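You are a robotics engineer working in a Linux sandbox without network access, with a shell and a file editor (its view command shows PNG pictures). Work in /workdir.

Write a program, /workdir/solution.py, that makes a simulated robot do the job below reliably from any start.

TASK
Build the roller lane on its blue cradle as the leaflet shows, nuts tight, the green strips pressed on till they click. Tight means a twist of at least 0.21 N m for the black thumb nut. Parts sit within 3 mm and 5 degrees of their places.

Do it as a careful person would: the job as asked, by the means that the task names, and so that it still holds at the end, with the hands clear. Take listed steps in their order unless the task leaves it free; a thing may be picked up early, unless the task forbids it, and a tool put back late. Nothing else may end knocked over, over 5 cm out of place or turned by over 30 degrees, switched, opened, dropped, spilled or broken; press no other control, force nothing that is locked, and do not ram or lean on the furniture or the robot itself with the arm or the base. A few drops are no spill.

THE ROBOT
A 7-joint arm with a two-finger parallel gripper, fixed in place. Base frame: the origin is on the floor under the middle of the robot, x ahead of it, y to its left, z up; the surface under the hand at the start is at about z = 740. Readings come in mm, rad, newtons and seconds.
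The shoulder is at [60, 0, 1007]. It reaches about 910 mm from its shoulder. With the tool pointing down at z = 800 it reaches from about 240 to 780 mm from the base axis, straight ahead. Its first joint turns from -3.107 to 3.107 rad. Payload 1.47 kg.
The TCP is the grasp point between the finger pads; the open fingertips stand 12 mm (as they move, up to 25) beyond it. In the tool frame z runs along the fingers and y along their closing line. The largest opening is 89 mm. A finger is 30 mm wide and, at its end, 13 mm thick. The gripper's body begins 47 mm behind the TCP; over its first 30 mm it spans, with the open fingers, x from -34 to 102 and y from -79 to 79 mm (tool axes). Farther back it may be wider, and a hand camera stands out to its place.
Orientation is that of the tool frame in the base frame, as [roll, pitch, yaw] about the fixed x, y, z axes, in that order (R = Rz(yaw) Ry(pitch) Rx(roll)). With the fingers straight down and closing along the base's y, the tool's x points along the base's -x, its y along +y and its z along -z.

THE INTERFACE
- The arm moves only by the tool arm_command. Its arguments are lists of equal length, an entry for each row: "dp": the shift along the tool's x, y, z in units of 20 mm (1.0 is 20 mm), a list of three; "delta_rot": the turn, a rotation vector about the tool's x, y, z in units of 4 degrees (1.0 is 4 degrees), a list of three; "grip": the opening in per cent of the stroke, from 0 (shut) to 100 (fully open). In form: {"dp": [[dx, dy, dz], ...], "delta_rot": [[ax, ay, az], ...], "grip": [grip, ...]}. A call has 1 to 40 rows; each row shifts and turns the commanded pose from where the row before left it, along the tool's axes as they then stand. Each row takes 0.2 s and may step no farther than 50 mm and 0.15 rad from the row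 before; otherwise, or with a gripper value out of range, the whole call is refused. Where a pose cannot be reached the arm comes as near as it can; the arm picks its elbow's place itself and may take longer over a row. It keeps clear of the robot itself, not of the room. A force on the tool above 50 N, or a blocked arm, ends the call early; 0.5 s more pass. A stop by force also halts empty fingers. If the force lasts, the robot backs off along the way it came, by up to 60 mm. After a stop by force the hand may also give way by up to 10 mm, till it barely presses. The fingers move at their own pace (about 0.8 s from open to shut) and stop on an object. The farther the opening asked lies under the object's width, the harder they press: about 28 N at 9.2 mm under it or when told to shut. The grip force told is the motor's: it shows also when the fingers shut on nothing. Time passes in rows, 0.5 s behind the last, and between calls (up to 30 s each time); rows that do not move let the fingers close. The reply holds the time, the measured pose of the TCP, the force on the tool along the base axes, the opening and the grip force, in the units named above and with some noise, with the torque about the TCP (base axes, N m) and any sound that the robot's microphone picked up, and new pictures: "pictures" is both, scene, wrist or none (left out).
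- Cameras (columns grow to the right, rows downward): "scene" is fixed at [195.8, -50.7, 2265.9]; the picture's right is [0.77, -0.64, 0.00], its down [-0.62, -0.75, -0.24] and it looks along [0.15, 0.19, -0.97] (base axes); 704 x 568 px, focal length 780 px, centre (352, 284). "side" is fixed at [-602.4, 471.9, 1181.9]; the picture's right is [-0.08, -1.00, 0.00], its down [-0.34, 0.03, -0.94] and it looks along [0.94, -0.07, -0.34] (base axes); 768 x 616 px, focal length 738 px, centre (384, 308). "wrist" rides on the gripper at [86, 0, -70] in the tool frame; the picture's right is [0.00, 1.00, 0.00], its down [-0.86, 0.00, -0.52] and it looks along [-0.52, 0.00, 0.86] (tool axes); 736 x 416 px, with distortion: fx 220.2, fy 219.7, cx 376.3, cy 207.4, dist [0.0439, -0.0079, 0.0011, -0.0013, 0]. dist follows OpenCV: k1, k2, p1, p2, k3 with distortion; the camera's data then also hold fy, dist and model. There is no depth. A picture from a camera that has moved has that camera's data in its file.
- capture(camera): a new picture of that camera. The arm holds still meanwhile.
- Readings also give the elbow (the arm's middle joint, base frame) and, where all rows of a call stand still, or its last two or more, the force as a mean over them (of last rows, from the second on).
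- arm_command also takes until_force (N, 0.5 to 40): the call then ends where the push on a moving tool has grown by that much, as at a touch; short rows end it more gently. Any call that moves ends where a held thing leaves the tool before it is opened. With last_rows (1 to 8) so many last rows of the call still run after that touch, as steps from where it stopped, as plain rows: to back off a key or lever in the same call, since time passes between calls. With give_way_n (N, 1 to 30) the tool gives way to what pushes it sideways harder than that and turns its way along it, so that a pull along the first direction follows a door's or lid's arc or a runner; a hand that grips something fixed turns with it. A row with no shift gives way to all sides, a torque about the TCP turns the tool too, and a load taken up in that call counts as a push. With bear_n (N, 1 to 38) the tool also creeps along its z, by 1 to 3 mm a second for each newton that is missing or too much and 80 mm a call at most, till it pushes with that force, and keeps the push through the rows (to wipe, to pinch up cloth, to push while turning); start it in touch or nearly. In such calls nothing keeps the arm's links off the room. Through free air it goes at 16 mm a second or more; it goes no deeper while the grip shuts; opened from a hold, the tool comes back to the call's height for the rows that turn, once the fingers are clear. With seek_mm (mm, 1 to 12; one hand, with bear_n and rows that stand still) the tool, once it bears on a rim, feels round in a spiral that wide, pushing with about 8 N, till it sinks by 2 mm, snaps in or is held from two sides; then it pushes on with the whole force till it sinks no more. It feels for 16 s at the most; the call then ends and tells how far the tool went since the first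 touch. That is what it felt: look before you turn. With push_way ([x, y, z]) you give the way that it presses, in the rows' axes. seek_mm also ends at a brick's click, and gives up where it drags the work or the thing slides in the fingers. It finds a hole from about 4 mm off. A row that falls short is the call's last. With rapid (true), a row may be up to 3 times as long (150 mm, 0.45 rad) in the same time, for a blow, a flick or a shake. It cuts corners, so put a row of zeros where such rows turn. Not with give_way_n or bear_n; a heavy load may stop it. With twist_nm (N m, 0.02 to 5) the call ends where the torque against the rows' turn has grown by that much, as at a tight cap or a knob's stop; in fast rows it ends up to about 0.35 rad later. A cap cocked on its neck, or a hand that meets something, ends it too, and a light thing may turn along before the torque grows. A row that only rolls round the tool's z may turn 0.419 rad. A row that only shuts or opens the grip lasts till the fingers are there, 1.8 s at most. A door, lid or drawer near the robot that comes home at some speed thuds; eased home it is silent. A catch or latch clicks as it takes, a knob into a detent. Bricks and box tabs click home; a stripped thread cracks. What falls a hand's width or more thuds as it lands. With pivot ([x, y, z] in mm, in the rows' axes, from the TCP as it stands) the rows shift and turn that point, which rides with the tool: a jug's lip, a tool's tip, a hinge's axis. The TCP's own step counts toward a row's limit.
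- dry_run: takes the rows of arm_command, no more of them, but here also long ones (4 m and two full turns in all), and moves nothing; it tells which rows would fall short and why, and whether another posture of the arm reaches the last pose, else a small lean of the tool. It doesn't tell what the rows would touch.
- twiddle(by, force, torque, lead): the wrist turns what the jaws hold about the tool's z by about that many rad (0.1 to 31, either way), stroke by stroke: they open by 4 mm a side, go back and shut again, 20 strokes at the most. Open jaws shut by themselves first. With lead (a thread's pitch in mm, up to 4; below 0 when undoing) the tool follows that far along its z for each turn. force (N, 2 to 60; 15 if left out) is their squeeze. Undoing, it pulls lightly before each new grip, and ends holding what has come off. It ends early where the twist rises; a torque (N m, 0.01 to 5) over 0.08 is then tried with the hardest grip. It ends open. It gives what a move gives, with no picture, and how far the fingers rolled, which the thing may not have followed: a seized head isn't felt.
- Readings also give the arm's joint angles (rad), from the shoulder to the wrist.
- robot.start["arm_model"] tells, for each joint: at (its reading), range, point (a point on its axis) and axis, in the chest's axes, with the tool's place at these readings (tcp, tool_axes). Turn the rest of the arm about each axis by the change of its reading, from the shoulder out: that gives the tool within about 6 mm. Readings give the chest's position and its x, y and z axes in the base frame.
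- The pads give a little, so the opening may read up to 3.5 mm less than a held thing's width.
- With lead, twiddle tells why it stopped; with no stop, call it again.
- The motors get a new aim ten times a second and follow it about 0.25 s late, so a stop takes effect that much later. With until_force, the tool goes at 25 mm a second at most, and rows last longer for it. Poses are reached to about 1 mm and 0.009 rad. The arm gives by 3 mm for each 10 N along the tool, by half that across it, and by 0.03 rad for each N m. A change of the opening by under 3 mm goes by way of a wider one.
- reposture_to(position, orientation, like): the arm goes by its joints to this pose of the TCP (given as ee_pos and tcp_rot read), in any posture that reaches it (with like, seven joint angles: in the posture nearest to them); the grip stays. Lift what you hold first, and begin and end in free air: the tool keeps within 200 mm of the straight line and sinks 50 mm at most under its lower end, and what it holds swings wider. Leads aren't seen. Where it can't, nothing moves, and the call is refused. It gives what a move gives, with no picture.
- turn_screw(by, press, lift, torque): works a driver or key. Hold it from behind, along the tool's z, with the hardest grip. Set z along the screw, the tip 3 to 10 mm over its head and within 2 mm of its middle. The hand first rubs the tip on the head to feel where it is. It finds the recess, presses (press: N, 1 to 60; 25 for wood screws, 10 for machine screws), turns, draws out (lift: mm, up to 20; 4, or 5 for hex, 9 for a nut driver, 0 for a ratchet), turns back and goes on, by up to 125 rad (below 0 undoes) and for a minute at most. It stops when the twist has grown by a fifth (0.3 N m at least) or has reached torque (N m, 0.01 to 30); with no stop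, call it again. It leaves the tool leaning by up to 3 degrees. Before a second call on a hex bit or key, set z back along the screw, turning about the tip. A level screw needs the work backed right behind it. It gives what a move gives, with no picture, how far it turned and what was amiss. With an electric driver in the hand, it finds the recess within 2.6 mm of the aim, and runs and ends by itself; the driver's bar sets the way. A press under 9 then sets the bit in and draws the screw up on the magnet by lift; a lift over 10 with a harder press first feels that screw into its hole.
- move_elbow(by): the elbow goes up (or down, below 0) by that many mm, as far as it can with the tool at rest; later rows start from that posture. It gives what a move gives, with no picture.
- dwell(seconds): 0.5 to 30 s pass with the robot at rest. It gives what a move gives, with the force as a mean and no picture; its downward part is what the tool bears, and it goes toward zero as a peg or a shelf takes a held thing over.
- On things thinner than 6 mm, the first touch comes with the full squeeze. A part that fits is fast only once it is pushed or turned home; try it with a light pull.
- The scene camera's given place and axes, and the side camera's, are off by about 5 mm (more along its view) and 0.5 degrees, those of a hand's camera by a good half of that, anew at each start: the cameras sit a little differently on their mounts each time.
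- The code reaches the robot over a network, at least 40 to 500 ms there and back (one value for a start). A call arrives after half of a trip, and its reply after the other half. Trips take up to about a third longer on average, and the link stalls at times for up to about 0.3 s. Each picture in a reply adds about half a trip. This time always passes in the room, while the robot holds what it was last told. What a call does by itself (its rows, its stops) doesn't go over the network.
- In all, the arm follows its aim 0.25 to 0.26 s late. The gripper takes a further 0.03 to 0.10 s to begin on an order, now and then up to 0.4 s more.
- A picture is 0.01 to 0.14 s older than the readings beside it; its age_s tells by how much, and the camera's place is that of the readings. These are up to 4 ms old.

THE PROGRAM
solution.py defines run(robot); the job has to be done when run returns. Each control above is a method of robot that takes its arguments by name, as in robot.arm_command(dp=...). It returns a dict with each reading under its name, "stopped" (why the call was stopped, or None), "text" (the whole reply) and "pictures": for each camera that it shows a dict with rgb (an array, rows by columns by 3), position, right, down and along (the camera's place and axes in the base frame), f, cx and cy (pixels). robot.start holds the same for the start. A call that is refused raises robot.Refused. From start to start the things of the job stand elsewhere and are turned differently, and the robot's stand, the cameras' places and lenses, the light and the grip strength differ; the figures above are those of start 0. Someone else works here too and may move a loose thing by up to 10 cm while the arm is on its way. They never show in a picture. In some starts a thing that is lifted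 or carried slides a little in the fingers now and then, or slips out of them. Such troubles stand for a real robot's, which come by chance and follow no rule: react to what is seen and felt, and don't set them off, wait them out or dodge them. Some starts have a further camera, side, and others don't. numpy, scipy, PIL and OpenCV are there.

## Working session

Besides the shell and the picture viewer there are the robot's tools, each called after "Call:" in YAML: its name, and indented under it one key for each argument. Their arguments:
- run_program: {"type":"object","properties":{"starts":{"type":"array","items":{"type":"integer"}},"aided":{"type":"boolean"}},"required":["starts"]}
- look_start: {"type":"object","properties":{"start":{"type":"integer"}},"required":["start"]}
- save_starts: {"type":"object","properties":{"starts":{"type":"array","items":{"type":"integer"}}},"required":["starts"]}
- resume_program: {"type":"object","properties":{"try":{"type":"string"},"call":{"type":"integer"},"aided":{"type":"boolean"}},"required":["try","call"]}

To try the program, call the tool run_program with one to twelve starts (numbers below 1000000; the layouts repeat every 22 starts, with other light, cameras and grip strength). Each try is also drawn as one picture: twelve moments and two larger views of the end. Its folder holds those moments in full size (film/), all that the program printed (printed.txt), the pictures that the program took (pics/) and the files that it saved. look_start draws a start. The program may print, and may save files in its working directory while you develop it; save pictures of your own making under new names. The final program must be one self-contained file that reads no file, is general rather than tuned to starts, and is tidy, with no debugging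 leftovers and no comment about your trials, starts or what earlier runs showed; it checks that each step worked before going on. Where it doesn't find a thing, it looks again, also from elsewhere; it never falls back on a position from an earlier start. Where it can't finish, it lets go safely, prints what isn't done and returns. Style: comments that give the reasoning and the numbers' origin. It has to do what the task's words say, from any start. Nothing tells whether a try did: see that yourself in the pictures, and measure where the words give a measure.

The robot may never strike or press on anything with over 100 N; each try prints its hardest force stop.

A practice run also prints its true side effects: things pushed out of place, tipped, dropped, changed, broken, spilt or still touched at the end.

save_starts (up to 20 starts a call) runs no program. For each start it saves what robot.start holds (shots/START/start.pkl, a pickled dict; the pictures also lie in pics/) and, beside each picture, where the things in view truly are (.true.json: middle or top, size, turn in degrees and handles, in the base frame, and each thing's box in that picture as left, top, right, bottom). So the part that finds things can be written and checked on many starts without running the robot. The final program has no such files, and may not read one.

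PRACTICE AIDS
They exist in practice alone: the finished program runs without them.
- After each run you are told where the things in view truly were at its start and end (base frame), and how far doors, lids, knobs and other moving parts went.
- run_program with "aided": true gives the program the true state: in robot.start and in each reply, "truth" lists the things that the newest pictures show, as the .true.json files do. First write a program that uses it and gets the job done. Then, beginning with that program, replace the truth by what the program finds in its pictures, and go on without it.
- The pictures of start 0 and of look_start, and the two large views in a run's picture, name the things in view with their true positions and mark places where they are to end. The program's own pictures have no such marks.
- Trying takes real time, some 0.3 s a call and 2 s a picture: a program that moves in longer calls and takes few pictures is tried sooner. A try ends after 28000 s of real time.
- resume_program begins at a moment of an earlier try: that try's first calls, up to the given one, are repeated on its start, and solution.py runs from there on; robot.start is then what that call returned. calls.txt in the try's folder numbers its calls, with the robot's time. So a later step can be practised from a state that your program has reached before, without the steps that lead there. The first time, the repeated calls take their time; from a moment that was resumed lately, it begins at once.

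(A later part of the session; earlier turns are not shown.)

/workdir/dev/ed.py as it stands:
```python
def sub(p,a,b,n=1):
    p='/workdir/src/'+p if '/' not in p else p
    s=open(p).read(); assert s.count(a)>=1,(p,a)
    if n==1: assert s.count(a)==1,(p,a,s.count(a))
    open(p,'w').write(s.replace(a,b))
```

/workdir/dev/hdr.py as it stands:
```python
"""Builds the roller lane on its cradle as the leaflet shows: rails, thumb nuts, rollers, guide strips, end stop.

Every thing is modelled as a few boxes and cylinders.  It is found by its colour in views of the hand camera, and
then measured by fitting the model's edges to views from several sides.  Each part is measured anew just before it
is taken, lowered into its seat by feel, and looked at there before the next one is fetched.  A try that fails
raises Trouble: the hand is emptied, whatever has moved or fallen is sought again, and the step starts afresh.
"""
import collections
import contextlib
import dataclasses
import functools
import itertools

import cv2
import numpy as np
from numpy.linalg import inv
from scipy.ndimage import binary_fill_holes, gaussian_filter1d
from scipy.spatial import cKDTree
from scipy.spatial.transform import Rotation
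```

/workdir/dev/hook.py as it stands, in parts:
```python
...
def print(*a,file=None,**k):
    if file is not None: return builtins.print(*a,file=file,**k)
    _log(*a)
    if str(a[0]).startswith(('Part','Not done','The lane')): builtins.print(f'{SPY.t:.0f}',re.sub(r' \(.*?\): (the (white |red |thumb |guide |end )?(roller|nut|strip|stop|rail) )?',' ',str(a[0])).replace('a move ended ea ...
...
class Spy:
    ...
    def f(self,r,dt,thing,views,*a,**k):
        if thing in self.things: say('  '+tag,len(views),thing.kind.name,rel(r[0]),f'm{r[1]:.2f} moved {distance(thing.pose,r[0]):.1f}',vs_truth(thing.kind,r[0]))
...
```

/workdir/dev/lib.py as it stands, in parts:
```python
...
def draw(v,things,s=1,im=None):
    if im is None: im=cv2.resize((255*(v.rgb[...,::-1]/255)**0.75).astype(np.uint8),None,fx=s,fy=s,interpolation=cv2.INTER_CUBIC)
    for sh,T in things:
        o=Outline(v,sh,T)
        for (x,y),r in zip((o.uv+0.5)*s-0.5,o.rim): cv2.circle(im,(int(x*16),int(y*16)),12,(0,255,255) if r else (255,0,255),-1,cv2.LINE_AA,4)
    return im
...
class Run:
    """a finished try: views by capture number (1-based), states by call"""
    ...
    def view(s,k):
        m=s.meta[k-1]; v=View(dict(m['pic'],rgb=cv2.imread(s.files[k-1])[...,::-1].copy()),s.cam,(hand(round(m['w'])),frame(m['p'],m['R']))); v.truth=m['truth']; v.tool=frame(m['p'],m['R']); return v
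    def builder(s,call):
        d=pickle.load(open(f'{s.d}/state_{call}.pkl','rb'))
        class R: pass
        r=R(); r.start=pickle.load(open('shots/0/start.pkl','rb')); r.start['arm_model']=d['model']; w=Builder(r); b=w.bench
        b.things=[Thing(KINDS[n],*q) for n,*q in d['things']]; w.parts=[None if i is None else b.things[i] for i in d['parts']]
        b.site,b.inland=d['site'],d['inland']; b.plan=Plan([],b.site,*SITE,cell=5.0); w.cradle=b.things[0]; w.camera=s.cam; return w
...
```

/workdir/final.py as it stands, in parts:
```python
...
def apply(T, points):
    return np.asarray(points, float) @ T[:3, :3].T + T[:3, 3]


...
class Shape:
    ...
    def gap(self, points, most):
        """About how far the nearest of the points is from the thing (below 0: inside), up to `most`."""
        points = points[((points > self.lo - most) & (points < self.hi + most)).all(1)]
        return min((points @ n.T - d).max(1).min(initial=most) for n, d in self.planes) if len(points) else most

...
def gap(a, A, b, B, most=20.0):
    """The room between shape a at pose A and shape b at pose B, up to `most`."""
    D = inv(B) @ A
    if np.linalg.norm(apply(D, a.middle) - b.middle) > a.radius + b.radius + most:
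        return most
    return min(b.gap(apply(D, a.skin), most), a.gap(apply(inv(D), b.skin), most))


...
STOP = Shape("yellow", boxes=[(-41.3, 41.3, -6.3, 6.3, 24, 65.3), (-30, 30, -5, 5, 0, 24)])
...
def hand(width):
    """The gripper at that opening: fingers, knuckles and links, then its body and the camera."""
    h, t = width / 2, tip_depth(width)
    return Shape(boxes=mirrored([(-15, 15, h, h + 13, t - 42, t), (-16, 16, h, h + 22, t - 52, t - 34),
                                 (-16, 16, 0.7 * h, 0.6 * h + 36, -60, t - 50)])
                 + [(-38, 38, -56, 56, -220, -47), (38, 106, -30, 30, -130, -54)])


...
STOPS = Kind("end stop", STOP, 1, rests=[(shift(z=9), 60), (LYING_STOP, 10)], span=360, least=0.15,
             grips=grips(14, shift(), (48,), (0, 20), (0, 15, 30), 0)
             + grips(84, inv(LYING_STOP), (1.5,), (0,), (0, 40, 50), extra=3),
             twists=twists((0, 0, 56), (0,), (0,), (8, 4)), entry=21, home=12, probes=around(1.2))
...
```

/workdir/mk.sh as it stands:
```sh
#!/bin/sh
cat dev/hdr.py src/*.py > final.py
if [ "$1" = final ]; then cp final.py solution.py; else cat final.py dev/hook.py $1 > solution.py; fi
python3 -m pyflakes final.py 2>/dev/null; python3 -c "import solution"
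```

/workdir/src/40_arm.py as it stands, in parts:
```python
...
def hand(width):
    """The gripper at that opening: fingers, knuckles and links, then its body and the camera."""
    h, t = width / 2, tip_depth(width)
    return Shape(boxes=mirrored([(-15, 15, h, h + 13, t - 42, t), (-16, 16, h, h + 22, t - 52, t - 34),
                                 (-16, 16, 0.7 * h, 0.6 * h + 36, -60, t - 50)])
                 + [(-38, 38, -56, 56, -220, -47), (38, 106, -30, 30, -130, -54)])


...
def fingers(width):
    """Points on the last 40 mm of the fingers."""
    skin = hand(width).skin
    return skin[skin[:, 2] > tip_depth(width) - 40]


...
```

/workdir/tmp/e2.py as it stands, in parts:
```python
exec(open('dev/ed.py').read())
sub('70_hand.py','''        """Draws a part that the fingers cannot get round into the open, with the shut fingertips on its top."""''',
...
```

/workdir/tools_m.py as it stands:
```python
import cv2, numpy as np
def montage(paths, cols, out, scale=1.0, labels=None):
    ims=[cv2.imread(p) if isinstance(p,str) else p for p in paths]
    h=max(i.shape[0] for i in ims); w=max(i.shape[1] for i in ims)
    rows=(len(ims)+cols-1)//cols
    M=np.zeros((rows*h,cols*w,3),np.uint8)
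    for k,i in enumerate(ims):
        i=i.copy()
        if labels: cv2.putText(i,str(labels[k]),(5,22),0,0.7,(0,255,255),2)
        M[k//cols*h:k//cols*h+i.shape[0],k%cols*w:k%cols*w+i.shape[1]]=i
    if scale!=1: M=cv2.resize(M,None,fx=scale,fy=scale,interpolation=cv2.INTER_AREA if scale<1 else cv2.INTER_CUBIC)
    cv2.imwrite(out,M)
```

View /workdir/t.png

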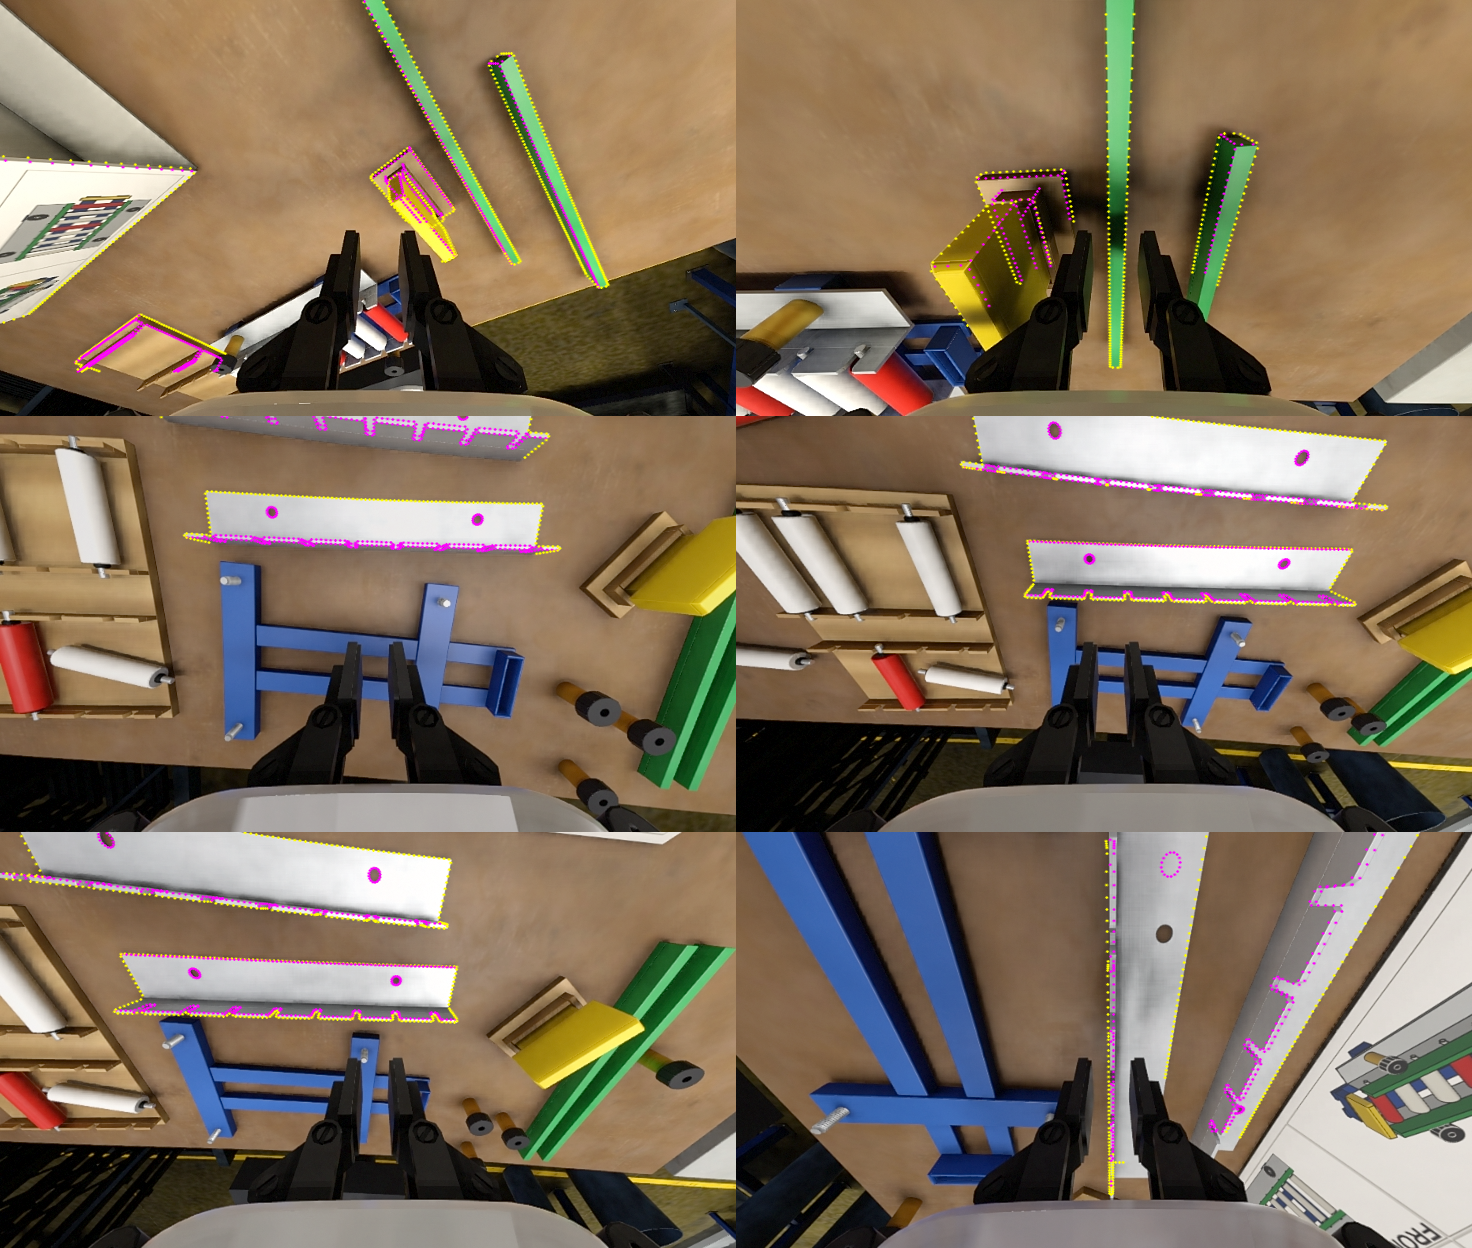

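```bash
cd /workdir && export OMP_NUM_THREADS=1 OPENBLAS_NUM_THREADS=1 && grep -A12 "STEP 16" runs/032_start277/log.txt | cut -c1-150; grep -l "met something\|feel empty stopped" runs/0[23]*/log.txt; grep -h -B2 "feel empty stopped" runs/03[012]*/log.txt | cut -c1-130 | head -40; cat > tmp/r5.py <<'E'
exec(open('dev/lib.py').read())
r=Run('032_start277'); w=r.builder(max(int(f.split('_')[-1][:-4]) for f in glob.glob('runs/032_start277/state_*.pkl') if int(f.split('_')[-1][:-4])<740))
v=r.view(151); st=[t for t in w.bench.things if t.kind is STOPS][0]
print(apply(inv(v.tool)@st.pose,STOP.corners[0]), gap(hand(26),v.tool,STOP,st.pose))
im=draw(v,[(hand(26),v.tool)],3); cv2.imwrite('t.png',im[450:,400:1800])
E
python3 tmp/r5.py
```

```text
1396 #810 p168 ==== STEP 16 guide strip
1396 #810 p168 PICK guide strip [324.  143.3  -0.7] y90.1 p-0.0 r0.1
1407 #818 p171   measure 3 guide strip [324.  143.6  -0.4] y90.1 p0.0 r0.1 m0.98 moved 0.4 
1407 #818 p171   plan guide strip [30. -0. 34.] dir [-0.0, -0.0, -1.0] 26 cost 2.2 roll -34 0.1s
1412 #822 p172   follow 1 guide strip [323.8 143.7  -0.4] y90.0 p0.0 r0.1 m1.00 moved 0.2 
1412 #822 p172   measure 4 guide strip [323.9 143.6  -0.4] y90.1 p-0.0 r0.1 m0.99 moved 0.1 
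1419 #826 p172   feel False [324.7 145.2  19.5] y90.1 p-0.0 r0.2 F [1.0, -0.3, -0.5] M [0.01, -0.01, 0.01]
1427 #830 p172   feel False [ -2.2 -53.8  68.8] y0.4 p0.0 r-0.1 F [-0.9, -0.4, -1.6] M [-0.04, 0.02, -0.02]
1427 #831 p173   cradle match 0.68 share 0.19
      1436.5 #836 arm_ n=34 {'until_force': 10} p=[338.9, -49.5, 817.7] F=[-0.4, -5.3, 0.5] M=[0.14, 0.02, -0.04] w=9.8 q3=0.33 q7=1.25 ['heard: snap'
1436 #836 p173   feel True [ -1.3 -53.   44.3] y0.2 p-0.1 r0.1 F [-0.4, -5.3, 0.5] M [0.14, 0.02, -0.04]
1448 #844 p176   measure 3 guide strip [ -1.8 -53.8  44. ] y0.2 p-0.2 r-1.6 m0.91 moved 1.2 
1448 #844 p176 ==== STEP 17 end stop
runs/023_start221/log.txt
runs/025_start1/log.txt
runs/025_start4/log.txt
runs/026_start231/log.txt
runs/026_start232/log.txt
runs/026_start234/log.txt
runs/026_start235/log.txt
runs/027_start238/log.txt
runs/027_start240/log.txt
runs/027_start241/log.txt
runs/027_start242/log.txt
runs/027_start243/log.txt
runs/027_start244/log.txt
runs/030_start247/log.txt
runs/030_start252/log.txt
runs/030_start253/log.txt
runs/031_start262/log.txt
runs/032_start275/log.txt
runs/032_start277/log.txt
113 #52 p22   follow 1 red roller [-191.9  117.6   11.1] y90.8 p0.0 r0.0 m0.93 moved 0.1 
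113 #52 p22   measure 4 red roller [-192.   117.7   11.1] y90.6 p0.0 r0.0 m0.89 moved 0.1 
116 #54 p22   feel empty stopped [-192.1   70.4   51. ] y90.6 p-0.1 r-0.1
--
142 #73 p29   follow 1 red roller [-192.   118.3   11.1] y90.6 p-0.0 r0.0 m0.86 moved 0.6 
142 #73 p29   measure 4 red roller [-192.2  118.    11.3] y90.4 p0.0 r0.0 m0.85 moved 0.4 
147 #78 p29   feel empty stopped [-184.1   81.9   49.5] y103.2 p0.1 r-0.2
--
173 #97 p36   follow 1 red roller [-191.7  117.5   11.1] y90.6 p0.1 r0.0 m0.93 moved 0.8 
173 #97 p36   measure 4 red roller [-191.9  117.6   10.9] y90.0 p0.0 r0.0 m0.92 moved 0.7 
180 #102 p36   feel empty stopped [-182.    72.1   33. ] y103.2 p-0.0 r0.2
--
233 #135 p49   follow 1 red roller [-192.   117.5   11.3] y90.5 p0.0 r0.0 m0.98 moved 0.5 
233 #135 p49   measure 4 red roller [-192.   117.6   10.9] y90.4 p0.0 r0.0 m0.93 moved 0.5 
236 #138 p49   feel empty stopped [-191.3   70.7   51. ] y90.5 p0.0 r-0.1
--
267 #157 p56   follow 1 red roller [-192.1  118.5   11.2] y90.5 p0.0 r0.0 m0.96 moved 0.8 
267 #157 p56   measure 4 red roller [-192.4  118.    11.2] y89.9 p0.0 r0.0 m0.87 moved 0.1 
272 #162 p56   feel empty stopped [-183.8   80.7   50.1] y103.1 p-0.1 r0.1
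--
324 #194 p69   follow 1 red roller [-192.   117.7   11.2] y90.5 p0.0 r0.0 m0.97 moved 0.6 
324 #194 p69   measure 4 red roller [-192.2  117.6   11. ] y89.9 p0.0 r0.0 m0.91 moved 0.4 
329 #198 p69   feel empty stopped [-182.    72.3   33. ] y102.7 p-0.1 r0.1
--
357 #218 p76   follow 1 red roller [-192.2  117.5   11.1] y90.4 p0.0 r0.0 m0.99 moved 0.3 
357 #218 p76   measure 4 red roller [-192.2  117.5   11.2] y90.3 p0.0 r0.0 m0.90 moved 0.3 
362 #223 p76   feel empty stopped [-192.7   70.3   50.9] y90.1 p0.0 r0.1
--
390 #242 p83   follow 1 red roller [-192.1  118.    11. ] y90.3 p0.0 r0.0 m0.53 moved 0.2 
390 #242 p83   measure 4 red roller [-192.   117.6   11.1] y90.0 p-0.0 r0.0 m0.75 moved 0.2 
394 #244 p83   feel empty stopped [-191.9  117.8   34.1] y89.7 p0.0 r-0.1
--
424 #264 p90   follow 1 red roller [-191.9  118.4   11.2] y90.4 p0.0 r0.0 m0.95 moved 0.6 
424 #264 p90   measure 4 red roller [-192.2  118.    11.1] y90.1 p0.0 r0.0 m0.90 moved 0.1 
427 #266 p90   feel empty stopped [-183.4   81.2   50.2] y103.2 p0.0 r0.1
--
458 #285 p97   follow 1 red roller [-192.   117.5   11.1] y90.4 p-0.0 r0.0 m0.60 moved 0.3 
458 #285 p97   measure 4 red roller [-191.9  117.9   11.1] y90.0 p0.0 r0.0 m0.77 moved 0.2 
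462 #287 p97   feel empty stopped [-191.   132.3   34.1] y90.1 p-0.2 r-0.1
--
[[-53.21 -45.85  25.43]
 [-53.22 -45.79 -15.87]
 [-53.89 -58.44  25.41]
 [-53.9  -58.37 -15.89]
 [ 29.27 -50.34  25.41]
 [ 29.26 -50.28 -15.89]
 [ 28.58 -62.92  25.39]
 [ 28.58 -62.86 -15.91]] 8.99346738408516
numpy/_core/fromnumeric.py:3860: RuntimeWarning: Mean of empty slice.
  return _methods._mean(a, axis=axis, dtype=dtype,
numpy/_core/_methods.py:144: RuntimeWarning: invalid value encountered in scalar divide
  ret = ret.dtype.type(ret / rcount)
```

View /workdir/t.png

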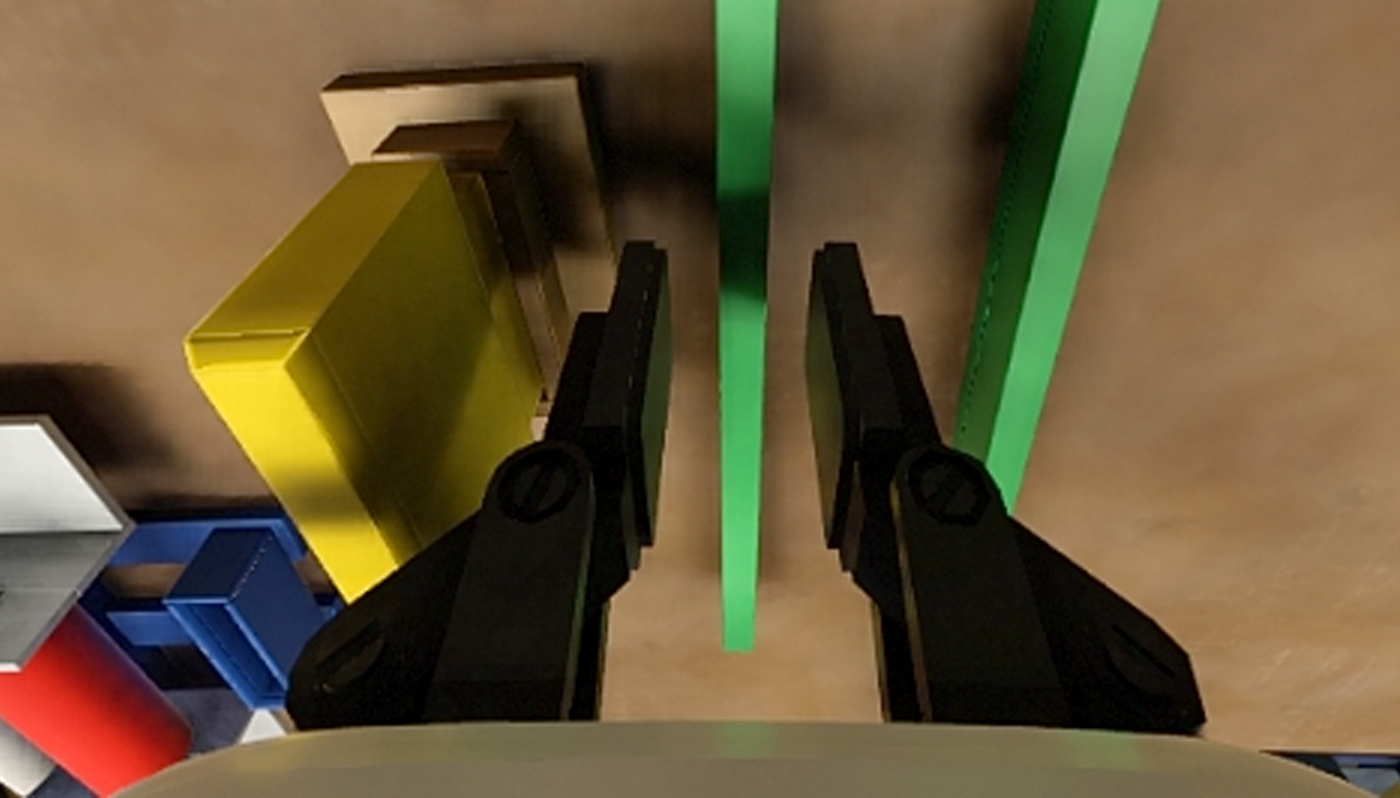

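```bash
cd /workdir && export OMP_NUM_THREADS=1 OPENBLAS_NUM_THREADS=1 && grep -A5 "STEP 17" runs/032_start277/log.txt | cut -c1-150; sed -n 819,827p runs/032_start277/moves.txt | cut -c1-200; sed -n 750p runs/032_start277/moves.txt;  sed -n 748,757p runs/032_start277/calls.txt | cut -c1-300; for n in 026_start233 030_start255; do grep -A6 "PICK guide strip \[32" runs/$n/log.txt | cut -c1-150;  grep -A2 "STEP 17" runs/$n/log.txt | cut -c1-150; done; grep -B3 -A2 "feel empty stopped" runs/031_start262/log.txt runs/032_start275/log.txt -h | cut -c1-130
```

```text
1448 #844 p176 ==== STEP 17 end stop
1448 #844 p176 PICK end stop [269.  131.6   8.1] y92.9 p-0.0 r0.1
1456 #852 p179   measure 3 end stop [269.8 131.8   8.3] y94.2 p0.0 r0.2 m0.97 moved 0.8 
1460 #855 p180   follow 1 end stop [269.3 131.1   8.3] y94.6 p0.0 r0.2 m0.91 moved 0.9 
1460 #855 p180   measure 4 end stop [269.7 131.8   8.3] y94.1 p0.0 r0.2 m0.92 moved 0.1 
1470 #862 p180   feel False [270.2 131.2  54.1] y94.3 p-0.0 r0.3 F [0.3, 0.0, -0.9] M [-0.04, -0.03, 0.0]
1408.1 #819 arm_ n=1  p=[475.8, -402.2, 892.3] F=[-0.9, 0.7, 0.0] M=[0.02, -0.04, 0.0] w=26.2 q3=-0.05 q7=-0.15 
1410.2 #820 arm_ n=6  p=[562.7, -347.5, 814.6] F=[-0.3, 0.3, 0.5] M=[0.0, 0.0, -0.02] w=26.2 q3=0.11 q7=-0.55 
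1412.2 #821 arm_ n=7 {'until_force': 6} p=[563.5, -347.1, 797.0] F=[0.7, 0.7, 0.3] M=[0.04, -0.02, 0.02] w=26.2 q3=0.11 q7=-0.55 
1412.2 #822 capture 172
1414.0 #823 arm_ n=1  p=[563.7, -347.2, 791.0] F=[0.2, -0.1, -0.9] M=[-0.03, -0.02, 0.01] w=26.2 q3=0.11 q7=-0.54 
1416.1 #824 arm_ n=7 {'until_force': 6} p=[562.5, -348.0, 773.7] F=[-0.7, 0.0, 0.2] M=[-0.01, 0.01, 0.02] w=26.2 q3=0.10 q7=-0.54 
1417.4 #825 arm_ n=1  p=[562.4, -348.0, 773.7] F=[0.5, -0.5, 0.6] M=[-0.04, -0.06, 0.04] w=9.8 q3=0.10 q7=-0.54 
1419.1 #826 arm_ n=5 {'until_force': 9} p=[564.0, -348.2, 793.6] F=[1.0, -0.3, -0.5] M=[0.01, -0.01, 0.01] w=9.8 q3=0.11 q7=-0.55 
1420.7 #827 arm_ n=4  p=[562.4, -347.7, 870.5] F=[-0.8, 0.4, 0.2] M=[-0.02, -0.02, -0.02] w=9.8 q3=0.11 q7=-0.56 
1306.6 #750 arm_ n=8 {'until_force': 6} p=[533.6, -346.7, 798.5] F=[0.0, 0.8, 0.7] M=[0.06, 0.05, -0.01] w=25.7 q3=0.08 q7=-0.58 ['stopped in row 8: the force on the tool changed by as much as was asked; the commanded pose now lies on the ro']
748 1302.2 s arm_command
749 1304.1 s arm_command
750 1306.6 s arm_command
751 1306.8 s capture
752 1308.9 s arm_command
753 1309.8 s arm_command
754 1310.7 s arm_command
755 1311.6 s arm_command
756 1313.0 s arm_command
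757 1314.7 s arm_command
1228 #735 p147 PICK guide strip [329.7 146.    0.9] y89.7 p-0.1 r-0.1
1241 #743 p150   measure 3 guide strip [329.7 146.1   0.8] y89.7 p-0.0 r-0.1 m0.99 moved 0.2 
1247 #747 p151   follow 1 guide strip [329.8 145.2   0.8] y89.7 p-0.0 r-0.1 m1.00 moved 0.9 
1247 #747 p151   measure 4 guide strip [329.7 146.2   0.8] y89.7 p-0.1 r-0.1 m0.99 moved 0.1 
1253 #751 p151   feel False [328.  145.   19.6] y89.9 p-0.3 r5.8 F [0.6, 0.7, 0.0] M [0.02, -0.01, -0.02]
1261 #755 p151   feel False [ 2.6 49.4 71.9] y0.3 p0.1 r-0.0 F [-0.3, -0.3, -2.0] M [0.0, -0.02, 0.01]
1261 #756 p152   cradle match 0.63 share 0.20
1331 #803 p163 ==== STEP 17 end stop
1331 #803 p163 PICK end stop [273.2 136.3  13.4] y91.9 p2.9 r2.5
1339 #811 p166   measure 3 end stop [275.7 134.    9.6] y93.3 p-0.0 r-0.1 m0.99 moved 5.1 
996 #512 p123   plan thumb nut [-21.8  -0.   -0.4] dir [0.71, 0.0, 0.71] 35 cost 8.4 roll 69 0.3s
1009 #518 p124   follow 1 thumb nut [171.2 183.2  43.4] y-180.0 p0.1 r-0.0 m0.40 moved 1.8 
1009 #518 p124   measure 3 thumb nut [172.9 182.9  43.6] y180.0 p0.1 r-0.0 m0.64 moved 0.3 
1015 #520 p124   feel empty stopped [195.6 183.1  57.6] y0.0 p-44.8 r0.2
Part 6 (thumb nut): the hand met something on its way down.
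1027 #527 p127   follow 3 cradle [-0.4 -7.5 -0.5] y0.2 p-0.0 r-0.1 m0.70 moved 0.2 
--
1719 #838 p188   follow 3 tray [-298.2   63.4    1.3] y-0.2 p-0.0 r0.1 m0.74 moved 0.2 
1719 #838 p188   plan white roller None 16.3s
1719 #838 p188 DRAG white roller [-270.9   60.4   21. ] y174.6 p-0.1 r-0.0
1747 #844 p188   feel empty stopped [-270.4   60.7   55.1] y84.7 p-0.1 r0.0
1755 #845 p188   wipe [-209.1   19.8    0.2] [-480.2   81.2   46.4] y84.6 p0.1 r-0.0 [0.8, -1.2, 4.7] None
Part 13 (white roller): the white roller had to be drawn into the open.
```

```bash
cd /workdir && export OMP_NUM_THREADS=1 OPENBLAS_NUM_THREADS=1 && cat > tmp/e3.py <<'E'
exec(open('dev/ed.py').read())
sub('40_arm.py','''    """The gripper at that opening: fingers, knuckles and links, then its body and the camera."""''',
'''    """The gripper at that opening: fingers, knuckles, tails and links, then its body and the camera.

    The tails make up the 79 mm to each side that the task gives for the open fingers."""''')
sub('40_arm.py','''                                 (-16, 16, 0.7 * h, 0.6 * h + 36, -60, t - 50)])''',
'''                                 (-9, 9, h, h + 35, t - 72, t - 41), (-16, 16, 0.7 * h, 0.6 * h + 36, -60, t - 50)])''')
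E
python3 tmp/e3.py; ./mk.sh; cat tmp/t8.py | head -30; for d in runs/032_*; do echo -n "${d:9} snaps $(grep -c 'heard: snap' $d/moves.txt) hard $(grep -c "until_force': 20" $d/moves.txt)/$(grep -c "until_force': 16" $d/moves.txt) seeks $(grep -c seek_mm $d/moves.txt) | "; grep -h "heard" $d/moves.txt | grep -o "heard: [a-z ,]*" | sort | uniq -c | tr '\n' ' '; echo; done
```

```text
exec(open('dev/lib.py').read())
import re
for d in sorted(glob.glob('runs/030*')+glob.glob('runs/031*')):
    r=Run(d[5:]); L=open(d+'/log.txt').read()
    m=re.search(r'#(\d+) p(\d+) ==== STEP 7 ',L)
    if not m: continue
    w=r.builder(int(m[1])); b=w.bench; n=int(m[2]); C=w.cradle.pose
    V=[r.view(k) for k in range(n-2,n+1)]+[r.view(k) for k in range(n-10,n-7)]
    out=[]
    for t in w.parts[:2]:
        T=fit(RAIL,t.pose,V,(2,2,0.3,0.2,0.2,1),others=b.shapes(t),reach=0)
        out.append(apply(inv(C)@T,np.array([(-140,-31,34),(140,-31,34),(0,0,0)])))
    a,c=out
    print(d[-3:],'gap at -140/+140',round(a[0,1]-c[1,1],1),round(a[1,1]-c[0,1],1),'dx',round(a[2,0]-c[2,0],1),'seeks',len(re.findall('seek',L.split('==== STEP 7 ')[1].split('==== STEP 15')[0])),'z',re.findall(r'feel True \[ *\S+ +\S+ +(\S+) *\] y-?(?:89|90)\.',L.split('==== STEP 7 ')[1].split('==== STEP 15')[0])[:14],flush=True)
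start268 snaps 0 hard 0/0 seeks 2 | 
start269 snaps 2 hard 0/0 seeks 3 |       2 heard: snap 
start270 snaps 2 hard 0/0 seeks 2 |       2 heard: snap 
start271 snaps 2 hard 0/0 seeks 1 |       2 heard: snap 
start272 snaps 2 hard 0/0 seeks 2 |       2 heard: snap 
start273 snaps 2 hard 0/0 seeks 0 |       2 heard: snap 
start274 snaps 0 hard 0/0 seeks 0 | 
start275 snaps 2 hard 0/0 seeks 6 |       2 heard: snap 
start276 snaps 2 hard 0/0 seeks 0 |       2 heard: snap 
start277 snaps 2 hard 0/0 seeks 0 |       2 heard: snap 
start278 snaps 2 hard 0/0 seeks 11 |       2 heard: snap 
start279 snaps 2 hard 0/0 seeks 2 |       2 heard: snap 
```

```bash
cd /workdir && cat src/30_sight.py
```

```text
# ---------------------------------------------------------------- sight

# The bench's log(R/G) and log(B/G) under a light in which white and grey things have none.
BENCH_TINT = np.array([0.28, -0.39])
# The mix of R, G and B in which a coloured thing's outline is sharpest against wood, shade and grey.
CONTRAST = {"blue": (-1, 0, 1), "green": (-1, 1, 0), "red": (1, -1, 0), "yellow": (0, 1, -1)}


class Camera:
    """What is learnt about a camera: how it really sits on its mount, and how it tints the bench."""

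    def __init__(self):
        self.mount, self.level = np.zeros(6), 100.0
        self.votes = np.zeros((40, 50))

    def learn_tint(self, a, b, level):
        """The commonest brown that is not in deep shade is the bench's."""
        lit = (level > 45) & (a - b > 0.45)           # white gets to 0.35 under a warm cast; the bench has over 0.5
        self.votes += np.histogram2d(a[lit], b[lit], self.votes.shape, ((0.1, 0.7), (-0.85, -0.1)))[0]

    @property
    def tint(self):
        if self.votes.sum() < 3000:
            return BENCH_TINT
        i, j = np.unravel_index(cv2.GaussianBlur(self.votes, (0, 0), 2).argmax(), self.votes.shape)
        return np.array([0.1 + (i + 0.5) * 0.015, -0.85 + (j + 0.5) * 0.015])


class View:
    """A picture with its camera's place, and with a map (0 to 255) for each colour of the kit."""

    def __init__(self, picture, camera, hand=None):
        self.camera, self.rgb = camera, picture["rgb"]
        axes = np.array([picture["right"], picture["down"], picture["along"]]).T
        self.given = frame(picture["position"], Rotation.from_matrix(axes).as_matrix())
        self.focal = np.array([picture["f"], picture.get("fy", picture["f"])])
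        self.centre, self.dist = np.array([picture["cx"], picture["cy"]]), picture.get("dist", np.zeros(5))
        self.open = np.full(self.rgb.shape[:2], 255, np.uint8)
        if hand is not None:
            self._blank(*hand)
        self.maps = self._colours()

    @property
    def pose(self):
        return nudged(self.given, self.camera.mount)

    def _blank(self, shape, T):
        """Leaves out the pixels that show the hand."""
        for corners in shape.corners[:-2]:
            uv = self.project(apply(T, corners), widest=6)
            cv2.fillConvexPoly(self.open, cv2.convexHull(uv[uv[:, 0] > -999].astype(np.int32)), 0)
        self.open[374:] = 0                           # the gripper's body fills the rows from here down
        self.open = cv2.erode(self.open, np.ones((5, 5)))

    def _colours(self):
        # Ratios of the channels hold in light and shade alike; the 5 tames the grain in dark places.
        rgb = cv2.GaussianBlur(self.rgb.astype(np.float32), (0, 0), 0.6) + 5
        a, b, level = np.log(rgb[..., 0] / rgb[..., 1]), np.log(rgb[..., 2] / rgb[..., 1]), rgb.mean(2)
        if self.given[2, 3] > BENCH + 250:            # from nearer, the tray may outvote the bench
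            self.camera.learn_tint(a, b, level)
        cast = self.camera.tint - BENCH_TINT
        a, b = a - cast[0], b - cast[1]
        bench = (np.abs(a - BENCH_TINT[0]) < 0.06) & (np.abs(b - BENCH_TINT[1]) < 0.08)
        if bench.sum() > 5000:
            self.camera.level = np.median(level[bench])
        light = np.log(level / self.camera.level)
        # Each ramp spans the gap between two clusters of these ratios in pictures of the kit.
        green = ramp(a, -0.1, -0.3) * ramp(b, 0.0, -0.12)
        red = ramp(a, 0.55, 0.8) * ramp(a + 1.3 * b, -0.15, 0.1)
        # In shade, yellow and brass differ from the olive floor only by being purer and redder.
        lit = ramp(light, -0.6, -0.3)
        yellow = ramp(b, -0.25, -0.45) * ramp(a + 0.12 * b, 0.1, 0.02) * ramp(a, -0.2, -0.1) * lit
        yellow = np.maximum(yellow, ramp(b, -1.25, -1.5) * ramp(a + 0.12 * b, 0.2, 0.1) * ramp(a, -0.2, -0.1))
        # Under a strong lamp the stop's top is nearly white: red and green are at their limit, and blue is not.
        yellow = np.maximum(yellow, ramp(rgb[..., :2].min(2), 248, 256) * ramp(b + max(cast[1], 0), -0.06, -0.13))
        brass = ramp(b, -0.75, -1.05) * ramp(a + 0.12 * b, -0.02, 0.05) * np.maximum(lit, ramp(a, 0.3, 0.42))
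        # Where brass mirrors the lamp it is yellow, with a white highlight that is closed over.
        brass = cv2.morphologyEx(np.maximum(brass * (1 - red), yellow), cv2.MORPH_CLOSE, np.ones((9, 9)))
        grey = ramp(np.abs(a - b), 0.38, 0.2) * (1 - green)
        wood = ramp(a - b, 0.22, 0.4) * ramp(a, 0.04, 0.1) * ramp(light, -1.5, -1.0) * (1 - red) * (1 - yellow)
        # The bench is redder than the floor and the tray.  Glare pales the tray's hue, but it stays the brighter.
        brown, tan = wood * ramp(a + 0.72 * b, -0.09, -0.02), wood * ramp(0.11 * light - a - 0.65 * b, -0.03, 0.05)
        maps = dict(blue=ramp(b - a, 0.2, 0.45) * ramp(b, 0.05, 0.2), green=green, red=red, yellow=yellow,
                    brass=brass, wood=wood, brown=brown, tan=tan, pale=grey * ramp(light, -0.8, -0.4),
                    dark=np.maximum(grey * ramp(light, 0.5, 0.2), ramp(light, -1.1, -1.5)))
        return {name: (255 * m).astype(np.uint8) for name, m in maps.items()}

    def project(self, points, widest=4.0):
        """Pixel places of points; -9999 for those behind the camera or beyond the lens model's field."""
        Y = apply(inv(self.pose), points)
        depth = np.maximum(Y[..., 2], 1.0)
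        x, y = Y[..., 0] / depth, Y[..., 1] / depth
        r = x * x + y * y
        k1, k2, p1, p2 = self.dist[:4]
        g = 1 + k1 * r + k2 * r * r
        uv = np.stack([x * g + 2 * p1 * x * y + p2 * (r + 2 * x * x),
                       y * g + p1 * (r + 2 * y * y) + 2 * p2 * x * y], -1) * self.focal + self.centre
        uv[(r > widest) | (Y[..., 2] < 5)] = -9999
        return uv

    def sharpness(self, point):
        """How well the view shows the place: the more for being near, nothing if it is out of the picture."""
        uv = self.project(point + 30 * np.vstack([np.eye(3), -np.eye(3)]))
        return self.sample(self.open, uv[None]).mean() / np.linalg.norm(point - self.pose[:3, 3])

    @staticmethod
    def sample(image, uv, how=cv2.INTER_LINEAR):
        return cv2.remap(image, uv.astype(np.float32), None, how)


class Plan:
    """The views laid on top of each other on level planes, over a rectangle of the frame `site`.

    On the plane through a thing all views agree about its outline, whatever their slant."""

    def __init__(self, views, site, xs, ys, cell=3.0):
        self.views, self.site, self.cell = views, site, cell
        self.xy = np.stack(np.meshgrid(np.arange(*xs, cell), np.arange(*ys, cell)), -1)

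    def layer(self, height, *colours):
        """The mean of these colours' maps (0 to 1) at that height over the bench; 0 where no view shows it."""
        points = apply(self.site, np.dstack([self.xy, np.full(self.xy.shape[:2], height)]))
        sums, total = 0.0, 1e-9
        for view in self.views:
            uv, ray = view.project(points), view.pose[:3, 3] - points
            # Steep, near views count most: they are sharpest and have least in the way.
            weight = (view.sample(view.open, uv) > 250) * (200 * ray[..., 2] / (ray * ray).sum(2)) ** 4
            sums = sums + weight * np.array([view.sample(view.maps[c], uv) for c in colours])
            total = total + weight
        return (sums / total / 255).astype(np.float32)

    def footprint(self, shape, T, painted=False):
        """The cells under the thing, or under its painted solids only."""
        mask = np.zeros(self.xy.shape[:2], np.uint8)
        for corners in itertools.compress(shape.corners, shape.painted | (not painted)):
            uv = (apply(inv(self.site) @ T, corners)[:, :2] - self.xy[0, 0]) / self.cell
            cv2.fillConvexPoly(mask, cv2.convexHull((uv * 16).astype(np.int32)), 1, shift=4)
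        return mask

    def candidates(self, shape, rest, height, span, count, taken=(), on_wood=True):
        """Likely poses of a thing that lies as in `rest`, turned by up to `span` degrees.

        They are ranked by its colour inside the outline times bare wood round about: that passes
        over the leaflet's drawings and the parts on the next bench."""
        coats = [coat for coat in shape.coats if coat.spans(rest, height)] or [shape]
        *insides, wood = self.layer(height, *(coat.colour for coat in coats), "wood")
        around = (1 - np.max(insides, 0)) * (wood if on_wood else 1)
        for other, T in taken:
            insides[0][self.footprint(other, T, painted=True) > 0] = 0
        half = self.cell * (int((np.linalg.norm(shape.hull, axis=1).max() + 15) / self.cell) + 1)
        stencil = Plan([], np.eye(4), (-half, half + 1), (-half, half + 1), self.cell)

        def mean(image, mask):
            return np.abs(cv2.filter2D(image, -1, np.float32(mask / mask.sum()), borderType=cv2.BORDER_CONSTANT))

        best, turn = np.zeros(wood.shape), np.zeros(wood.shape)
        for yaw in range(0, span, 3 if shape.radius > 100 else 9):       # steps that move its ends by 4 mm
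            masks = [stencil.footprint(coat, spin(2, yaw) @ rest, painted=True) for coat in coats]
            away = cv2.distanceTransform(1 - np.max(masks, 0), cv2.DIST_L2, 3) * self.cell
            # Two colours side by side are seldom chance, so they need not be as clear as one.
            inside = np.min(list(map(mean, insides, masks)), 0) ** (1 / len(coats))
            score = inside * mean(around, (away > 3) & (away < 13))
            best, turn = np.maximum(best, score), np.where(score > best, yaw, turn)
        found, peaks = [], np.argwhere((best >= cv2.dilate(best, np.ones((7, 7)))) & (best > 0.2))
        for i, j in sorted(peaks, key=lambda ij: -best[tuple(ij)]):
            T = self.site @ shift(*self.xy[i, j]) @ spin(2, turn[i, j]) @ rest
            if len(found) < count and not self.overlaps(shape, T, [other for _, other in found]):
                found.append((best[i, j], T))
        return found

    def overlaps(self, shape, T, poses):
        """Whether the thing at T covers so much of itself at one of the poses that it must be the same one."""
        own = self.footprint(shape, T)
        return any((own & self.footprint(shape, other)).sum() > 0.45 * own.sum() for other in poses)


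class Outline:
    """The edge points of a shape at pose T that a view shows, with their outward normals in the picture."""

    def __init__(self, view, shape, T, others=()):
        self.view, self.shape = view, shape
        eye = view.pose[:3, 3]
        own, tangent, out, rim = shape.seen_edges(apply(inv(T), eye))
        X = apply(T, own)
        uv = view.project(X)
        slope = np.stack([view.project(X + 0.1 * e) - uv for e in np.eye(3)], -1) / 0.1
        along = np.einsum("nij,nj->ni", slope, tangent @ T[:3, :3].T)
        normal = unit(along[:, ::-1] * (1, -1))
        pull = np.einsum("ni,nij->nj", normal, slope)       # pixels along the normal for each mm of shift
        sign = np.where((pull * (out @ T[:3, :3].T)).sum(1) < 0, -1.0, 1.0)[:, None]
        normal, pull = normal * sign, pull * sign
        # An outline in front of more of the same thing does not show in its colour.
        beyond = X + 2.5 * unit(pull) + 60 * unit(X - eye)
        if len(shape.boxes) > 1:
            rim[rim] = ~shape.hides(apply(inv(T), eye), apply(inv(T), beyond[rim]))
        keep = view.sample(view.open, uv[None])[0] > 250 if len(uv) else np.zeros(0, bool)
        blends = np.zeros(len(uv), bool)                    # in front of another of its kind
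        for other, B in others:
            if keep.any() and hinders(other, B, eye, shape, T):
                keep[keep] = ~other.hides(apply(inv(B), eye), apply(inv(B), X[keep]), 0.5)
                blends |= other is shape and other.hides(apply(inv(B), eye), apply(inv(B), beyond))
        self.share = (keep & rim).sum() / max(rim.sum(), 1)
        self.scale = view.focal[0] / np.median(np.linalg.norm(X - eye, axis=1))        # pixels for each mm
        # Two edges that run side by side within 2.6 pixels blur into one, which is neither's place.
        crowded = np.zeros(len(uv), bool)
        i, j = np.flatnonzero(keep)[cKDTree(uv[keep]).query_pairs(6, output_type="ndarray")].T
        apart = np.linalg.norm(np.cross(own[i] - own[j], tangent[i]), axis=1)
        pair = (np.abs(((uv[i] - uv[j]) * normal[i]).sum(1)) < 2.6) & (apart > 1.2) \
            & (np.abs((normal[i] * normal[j]).sum(1)) > 0.9)
        crowded[i[pair]] = crowded[j[pair]] = True
        self.uv, self.normal, self.rim, self.lone = uv[keep], normal[keep], rim[keep], ~crowded[keep]
        self.X, self.pull, self.blends = X[keep], pull[keep], blends[keep]

    def effect(self, T):
        """How far each point moves along its normal with a shift and a turn of the frame T."""
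        pull = self.pull @ T[:3, :3]
        return np.c_[pull, np.cross(apply(inv(T), self.X), pull)]

    def _across(self, image, steps, how=cv2.INTER_LINEAR):
        return self.view.sample(image, self.uv[:, None] + self.normal[:, None] * steps[:, None], how).astype(float)

    def colour_step(self, reach):
        """Where, within `reach` pixels, the thing's colour ends; and how clearly (0 to 1)."""
        side = int(2 * np.clip(2.5 * self.scale, 2, 6))
        steps = np.arange(-int(2 * reach) - side, int(2 * reach) + side + 1) / 2
        total = np.cumsum(self._across(self.view.maps[self.shape.colour], steps), 1) / 255 / side
        drop = 2 * total[:, side:-side] - total[:, :-2 * side] - total[:, 2 * side:]
        steps = steps[side:-side] + 0.25
        k = (drop * np.exp(-0.3 * (steps / reach) ** 2)).argmax(1)
        clear = drop[np.arange(len(k)), k] * self.rim * (self._across(self.view.open, steps[::2]).min(1) > 250)
        found = np.array([steps[k], np.clip(clear, 0, 1)])
        # In front of another of its kind its colour goes on, and only a line of shade shows.
        if self.blends.any():
            offset, clear = self.sharp_edge(reach)
            found = np.where(self.blends & (found[1] < 0.3), [offset, clear * self.filled()], found)
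        return found

    def filled(self):
        """Which points of the outline have the thing's colour 3 to 7 mm inside them."""
        return self.rim & (self._across(self.view.maps[self.shape.colour], -self.scale * np.arange(3, 8)).max(1) > 128)

    def sharp_edge(self, reach):
        """Where, within `reach` pixels, the picture changes fastest; and how clearly (0 to 1)."""
        steps = np.arange(-reach - 1, reach + 1.01, 0.25)
        profile, use = self._across(self.view.rgb, steps, cv2.INTER_CUBIC), self.lone
        if self.shape.colour in CONTRAST:
            profile, use = (profile @ CONTRAST[self.shape.colour])[..., None], use & self.rim
        change = gaussian_filter1d(np.linalg.norm(profile[:, 4:] - profile[:, :-4], axis=2), 1.0, axis=1)
        steps, rows = steps[2:-2], np.arange(len(change))
        peak = (change[:, 1:-1] >= change[:, :-2]) & (change[:, 1:-1] >= change[:, 2:])
        k = (peak * change[:, 1:-1] * np.exp(-0.5 * (steps[1:-1] / reach) ** 2)).argmax(1) + 1
        a, b, c = change[rows, k - 1], change[rows, k], change[rows, k + 1]
        between = np.clip(0.5 * (a - c) / np.minimum(a - 2 * b + c, -1e-6), -1, 1) * 0.25
        return steps[k] + between, ramp(b, 6, 40) * use * peak[rows, k - 1]


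def hinders(other, B, eye, shape, T):
    """Whether the ball round the other thing reaches into the cone from the eye to this one."""
    a, b = apply(B, other.middle) - eye, apply(T, shape.middle) - eye
    widths = np.arcsin(np.minimum([other.radius / np.linalg.norm(a), shape.radius / np.linalg.norm(b)], 1))
    return np.arccos(np.clip(unit(a) @ unit(b), -1, 1)) < widths.sum()


def fit(shape, T, views, doubt, about=np.eye(4), others=(), reach=10.0, calibrate=False):
    """The pose near T at which the shape's edges lie on those in the views.

    `doubt` tells how far T may be off, in mm along and degrees about the axes of T @ about.  Edges
    are sought by colour within `reach` mm, then finely.  With `calibrate`, the camera's place on
    its mount is fitted too."""
    spread = np.r_[doubt[:3], np.radians(doubt[3:])]
    moved, camera = np.zeros(6), views[0].camera
    if calibrate:                                     # the task gives about 3 mm and 0.3 degrees
        spread, moved = np.r_[spread, [3] * 3, [0.005] * 3], np.r_[moved, camera.mount]
    coarse = [r for r in (reach, reach, reach / 2, reach / 4) if r > 2]
    for stage, span in enumerate(coarse + [2.5, 1.5, 1.5]):
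        rows = []
        for view, coat in itertools.product(views, shape.coats if stage < len(coarse) else [shape]):
            outline = Outline(view, coat, T, others)
            if outline.rim.sum() >= 8:
                pixels = max(span * outline.scale, 2.0) if stage < len(coarse) else span
                offset, weight = outline.colour_step(pixels) if stage < len(coarse) else outline.sharp_edge(pixels)
                effect = np.c_[outline.effect(T @ about), -outline.effect(view.pose)][:, :len(spread)]
                rows.append(np.c_[effect, offset, weight, np.full(len(offset), pixels)])
        if not rows:
            break
        rows = np.vstack(rows)
        J, (offset, weight, pixels) = rows[:, :-3], rows[:, -3:].T
        d = np.zeros(len(spread))
        for tolerance in (1.0, 0.7, 0.5, 0.35, 0.25, 0.25, 0.25):          # stray edges count less and less
            w = weight / (1 + ((offset - J @ d) / (tolerance * pixels)) ** 2) ** 2 / (0.5 * pixels) ** 2
            d = np.linalg.solve(J.T @ (J * w[:, None]) + np.diag(spread ** -2),
                                J.T @ (w * offset) - moved / spread ** 2)
        T, moved = nudged(T @ about, d[:6]) @ inv(about), moved + d
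        if calibrate:
            camera.mount = moved[6:]
    return T


def slid(shape, T, views):
    """T moved lengthwise, by up to 120 mm, till the shape covers most of its colour; long edges cannot tell that."""
    steps, size = np.arange(-120, 121, 2.0), np.ptp(shape.corners[0][:, 0])
    xs = np.arange(-120 - size / 2, 121 + size / 2, 2.0)
    line, votes = apply(T, shape.corners[0].mean(0) + xs[:, None] * (1, 0, 0)), np.zeros(len(xs))
    for view in views:
        uv = view.project(line)[None]
        votes += ((view.sample(view.maps[shape.colour], uv) / 255 - 0.5) * (view.sample(view.open, uv) > 250))[0]
    cover = np.convolve(votes, np.ones(len(xs) - len(steps) + 1), "valid")
    return T @ shift(steps[np.argmax(cover - 0.02 * np.abs(steps))])


def match(shape, T, views, others=()):
    """The part of the shape's outline that the views bear out, and the most of it that one of them shows.

    Any shadow may pass for a nut's black head, so its stem has to be there too unless it is hidden
    beneath.  With two colours to go by, an edge counts even where the head merges with a shadow."""
    coats = shape.coats if T[2, 2] < 0.9 else [shape]
    hits, total, share = np.zeros(len(coats)), np.full(len(coats), 1e-6), 0.0
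    for view, (k, coat) in itertools.product(views, enumerate(coats)):
        outline = Outline(view, coat, T, others)
        if outline.rim.sum() >= 8:
            near = max(1.6, 1.5 * outline.scale)
            offset, clear = outline.colour_step(2 * near)
            good = (clear > 0.3) & (np.abs(offset) < near)
            if len(coats) > 1:
                offset, clear = outline.sharp_edge(near)
                good |= (clear > 0.3) & (np.abs(offset) < 0.7 * near) & outline.filled()
            hits[k] += good.sum() * outline.scale ** 2
            total[k] += outline.rim.sum() * outline.scale ** 2
            share = max(share, outline.share)
    return np.prod(hits / total) ** (1 / len(coats)), share


def seam_depths(T, views):
    """How much darker than their sides two lines on a lying strip are: 6 and 16 mm from its lower edge at T."""
    zs = np.arange(2, 20.1, 0.5)
    points = apply(T, np.stack(np.broadcast_arrays(np.arange(-150, 151, 2.0)[:, None], 5, zs), -1))
    tone, total = np.zeros(len(zs)), 1e-9
    for view in views:
        uv = view.project(points)
        weight = (view.sample(view.open & view.maps["green"], uv).min(1) > 128) * np.ptp(uv, axis=1).sum(1) ** 3
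        tone, total = tone + weight @ np.log(view.sample(view.rgb[..., 1], uv) + 10.0), total + weight.sum()
    dip = ((tone[:-8] + tone[8:]) / 2 - tone[4:-4]) / total
    return [dip[np.abs(zs[4:-4] - z) <= 1.5].max() for z in (6, 16)]


def slide_in_fingers(shape, T, pads, view):
    """How a held thing, thought to be at T, has slid between the pads: a motion in the frame `pads`.

    The hand shades it and it hangs over things of its own colour, so this goes by edges alone: of
    all slides along the pads and turns between them, it takes the one that meets the most edge."""
    outline = Outline(view, shape, T)
    tone = cv2.GaussianBlur(np.log(view.rgb.astype(np.float32) + 20), (0, 0), 0.8)
    slopes = [cv2.Sobel(tone, -1, 1 - k, k, scale=1 / 8) * (view.open[..., None] > 250) for k in (0, 1)]
    points, normal = apply(inv(pads), outline.X[outline.lone]), outline.normal[outline.lone]
    shifts = np.array(list(itertools.product(np.arange(-4, 4.1, 0.5), [0], np.arange(-2, 12.1, 0.5))))
    best = (0.0, np.eye(4))
    for pitch in range(-20, 21) if len(points) else ():
        uv = view.project(apply(pads, apply(spin(1, pitch), points) + shifts[:, None]))
        across = sum(view.sample(slopes[k], uv) * normal[:, k, None] for k in (0, 1))
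        edge = np.tanh(np.linalg.norm(across, axis=2) / 0.15).mean(1)
        # One picture cannot tell a slide down from one away from the camera; weight makes it slide down.
        edge -= 0.04 * np.abs(shifts[:, 0]) + 0.004 * np.abs(shifts[:, 2]) + 0.01 * abs(pitch)
        best = max(best, (edge.max(), frame(shifts[edge.argmax()]) @ spin(1, pitch)), key=lambda b: b[0])
    return best[1]
```

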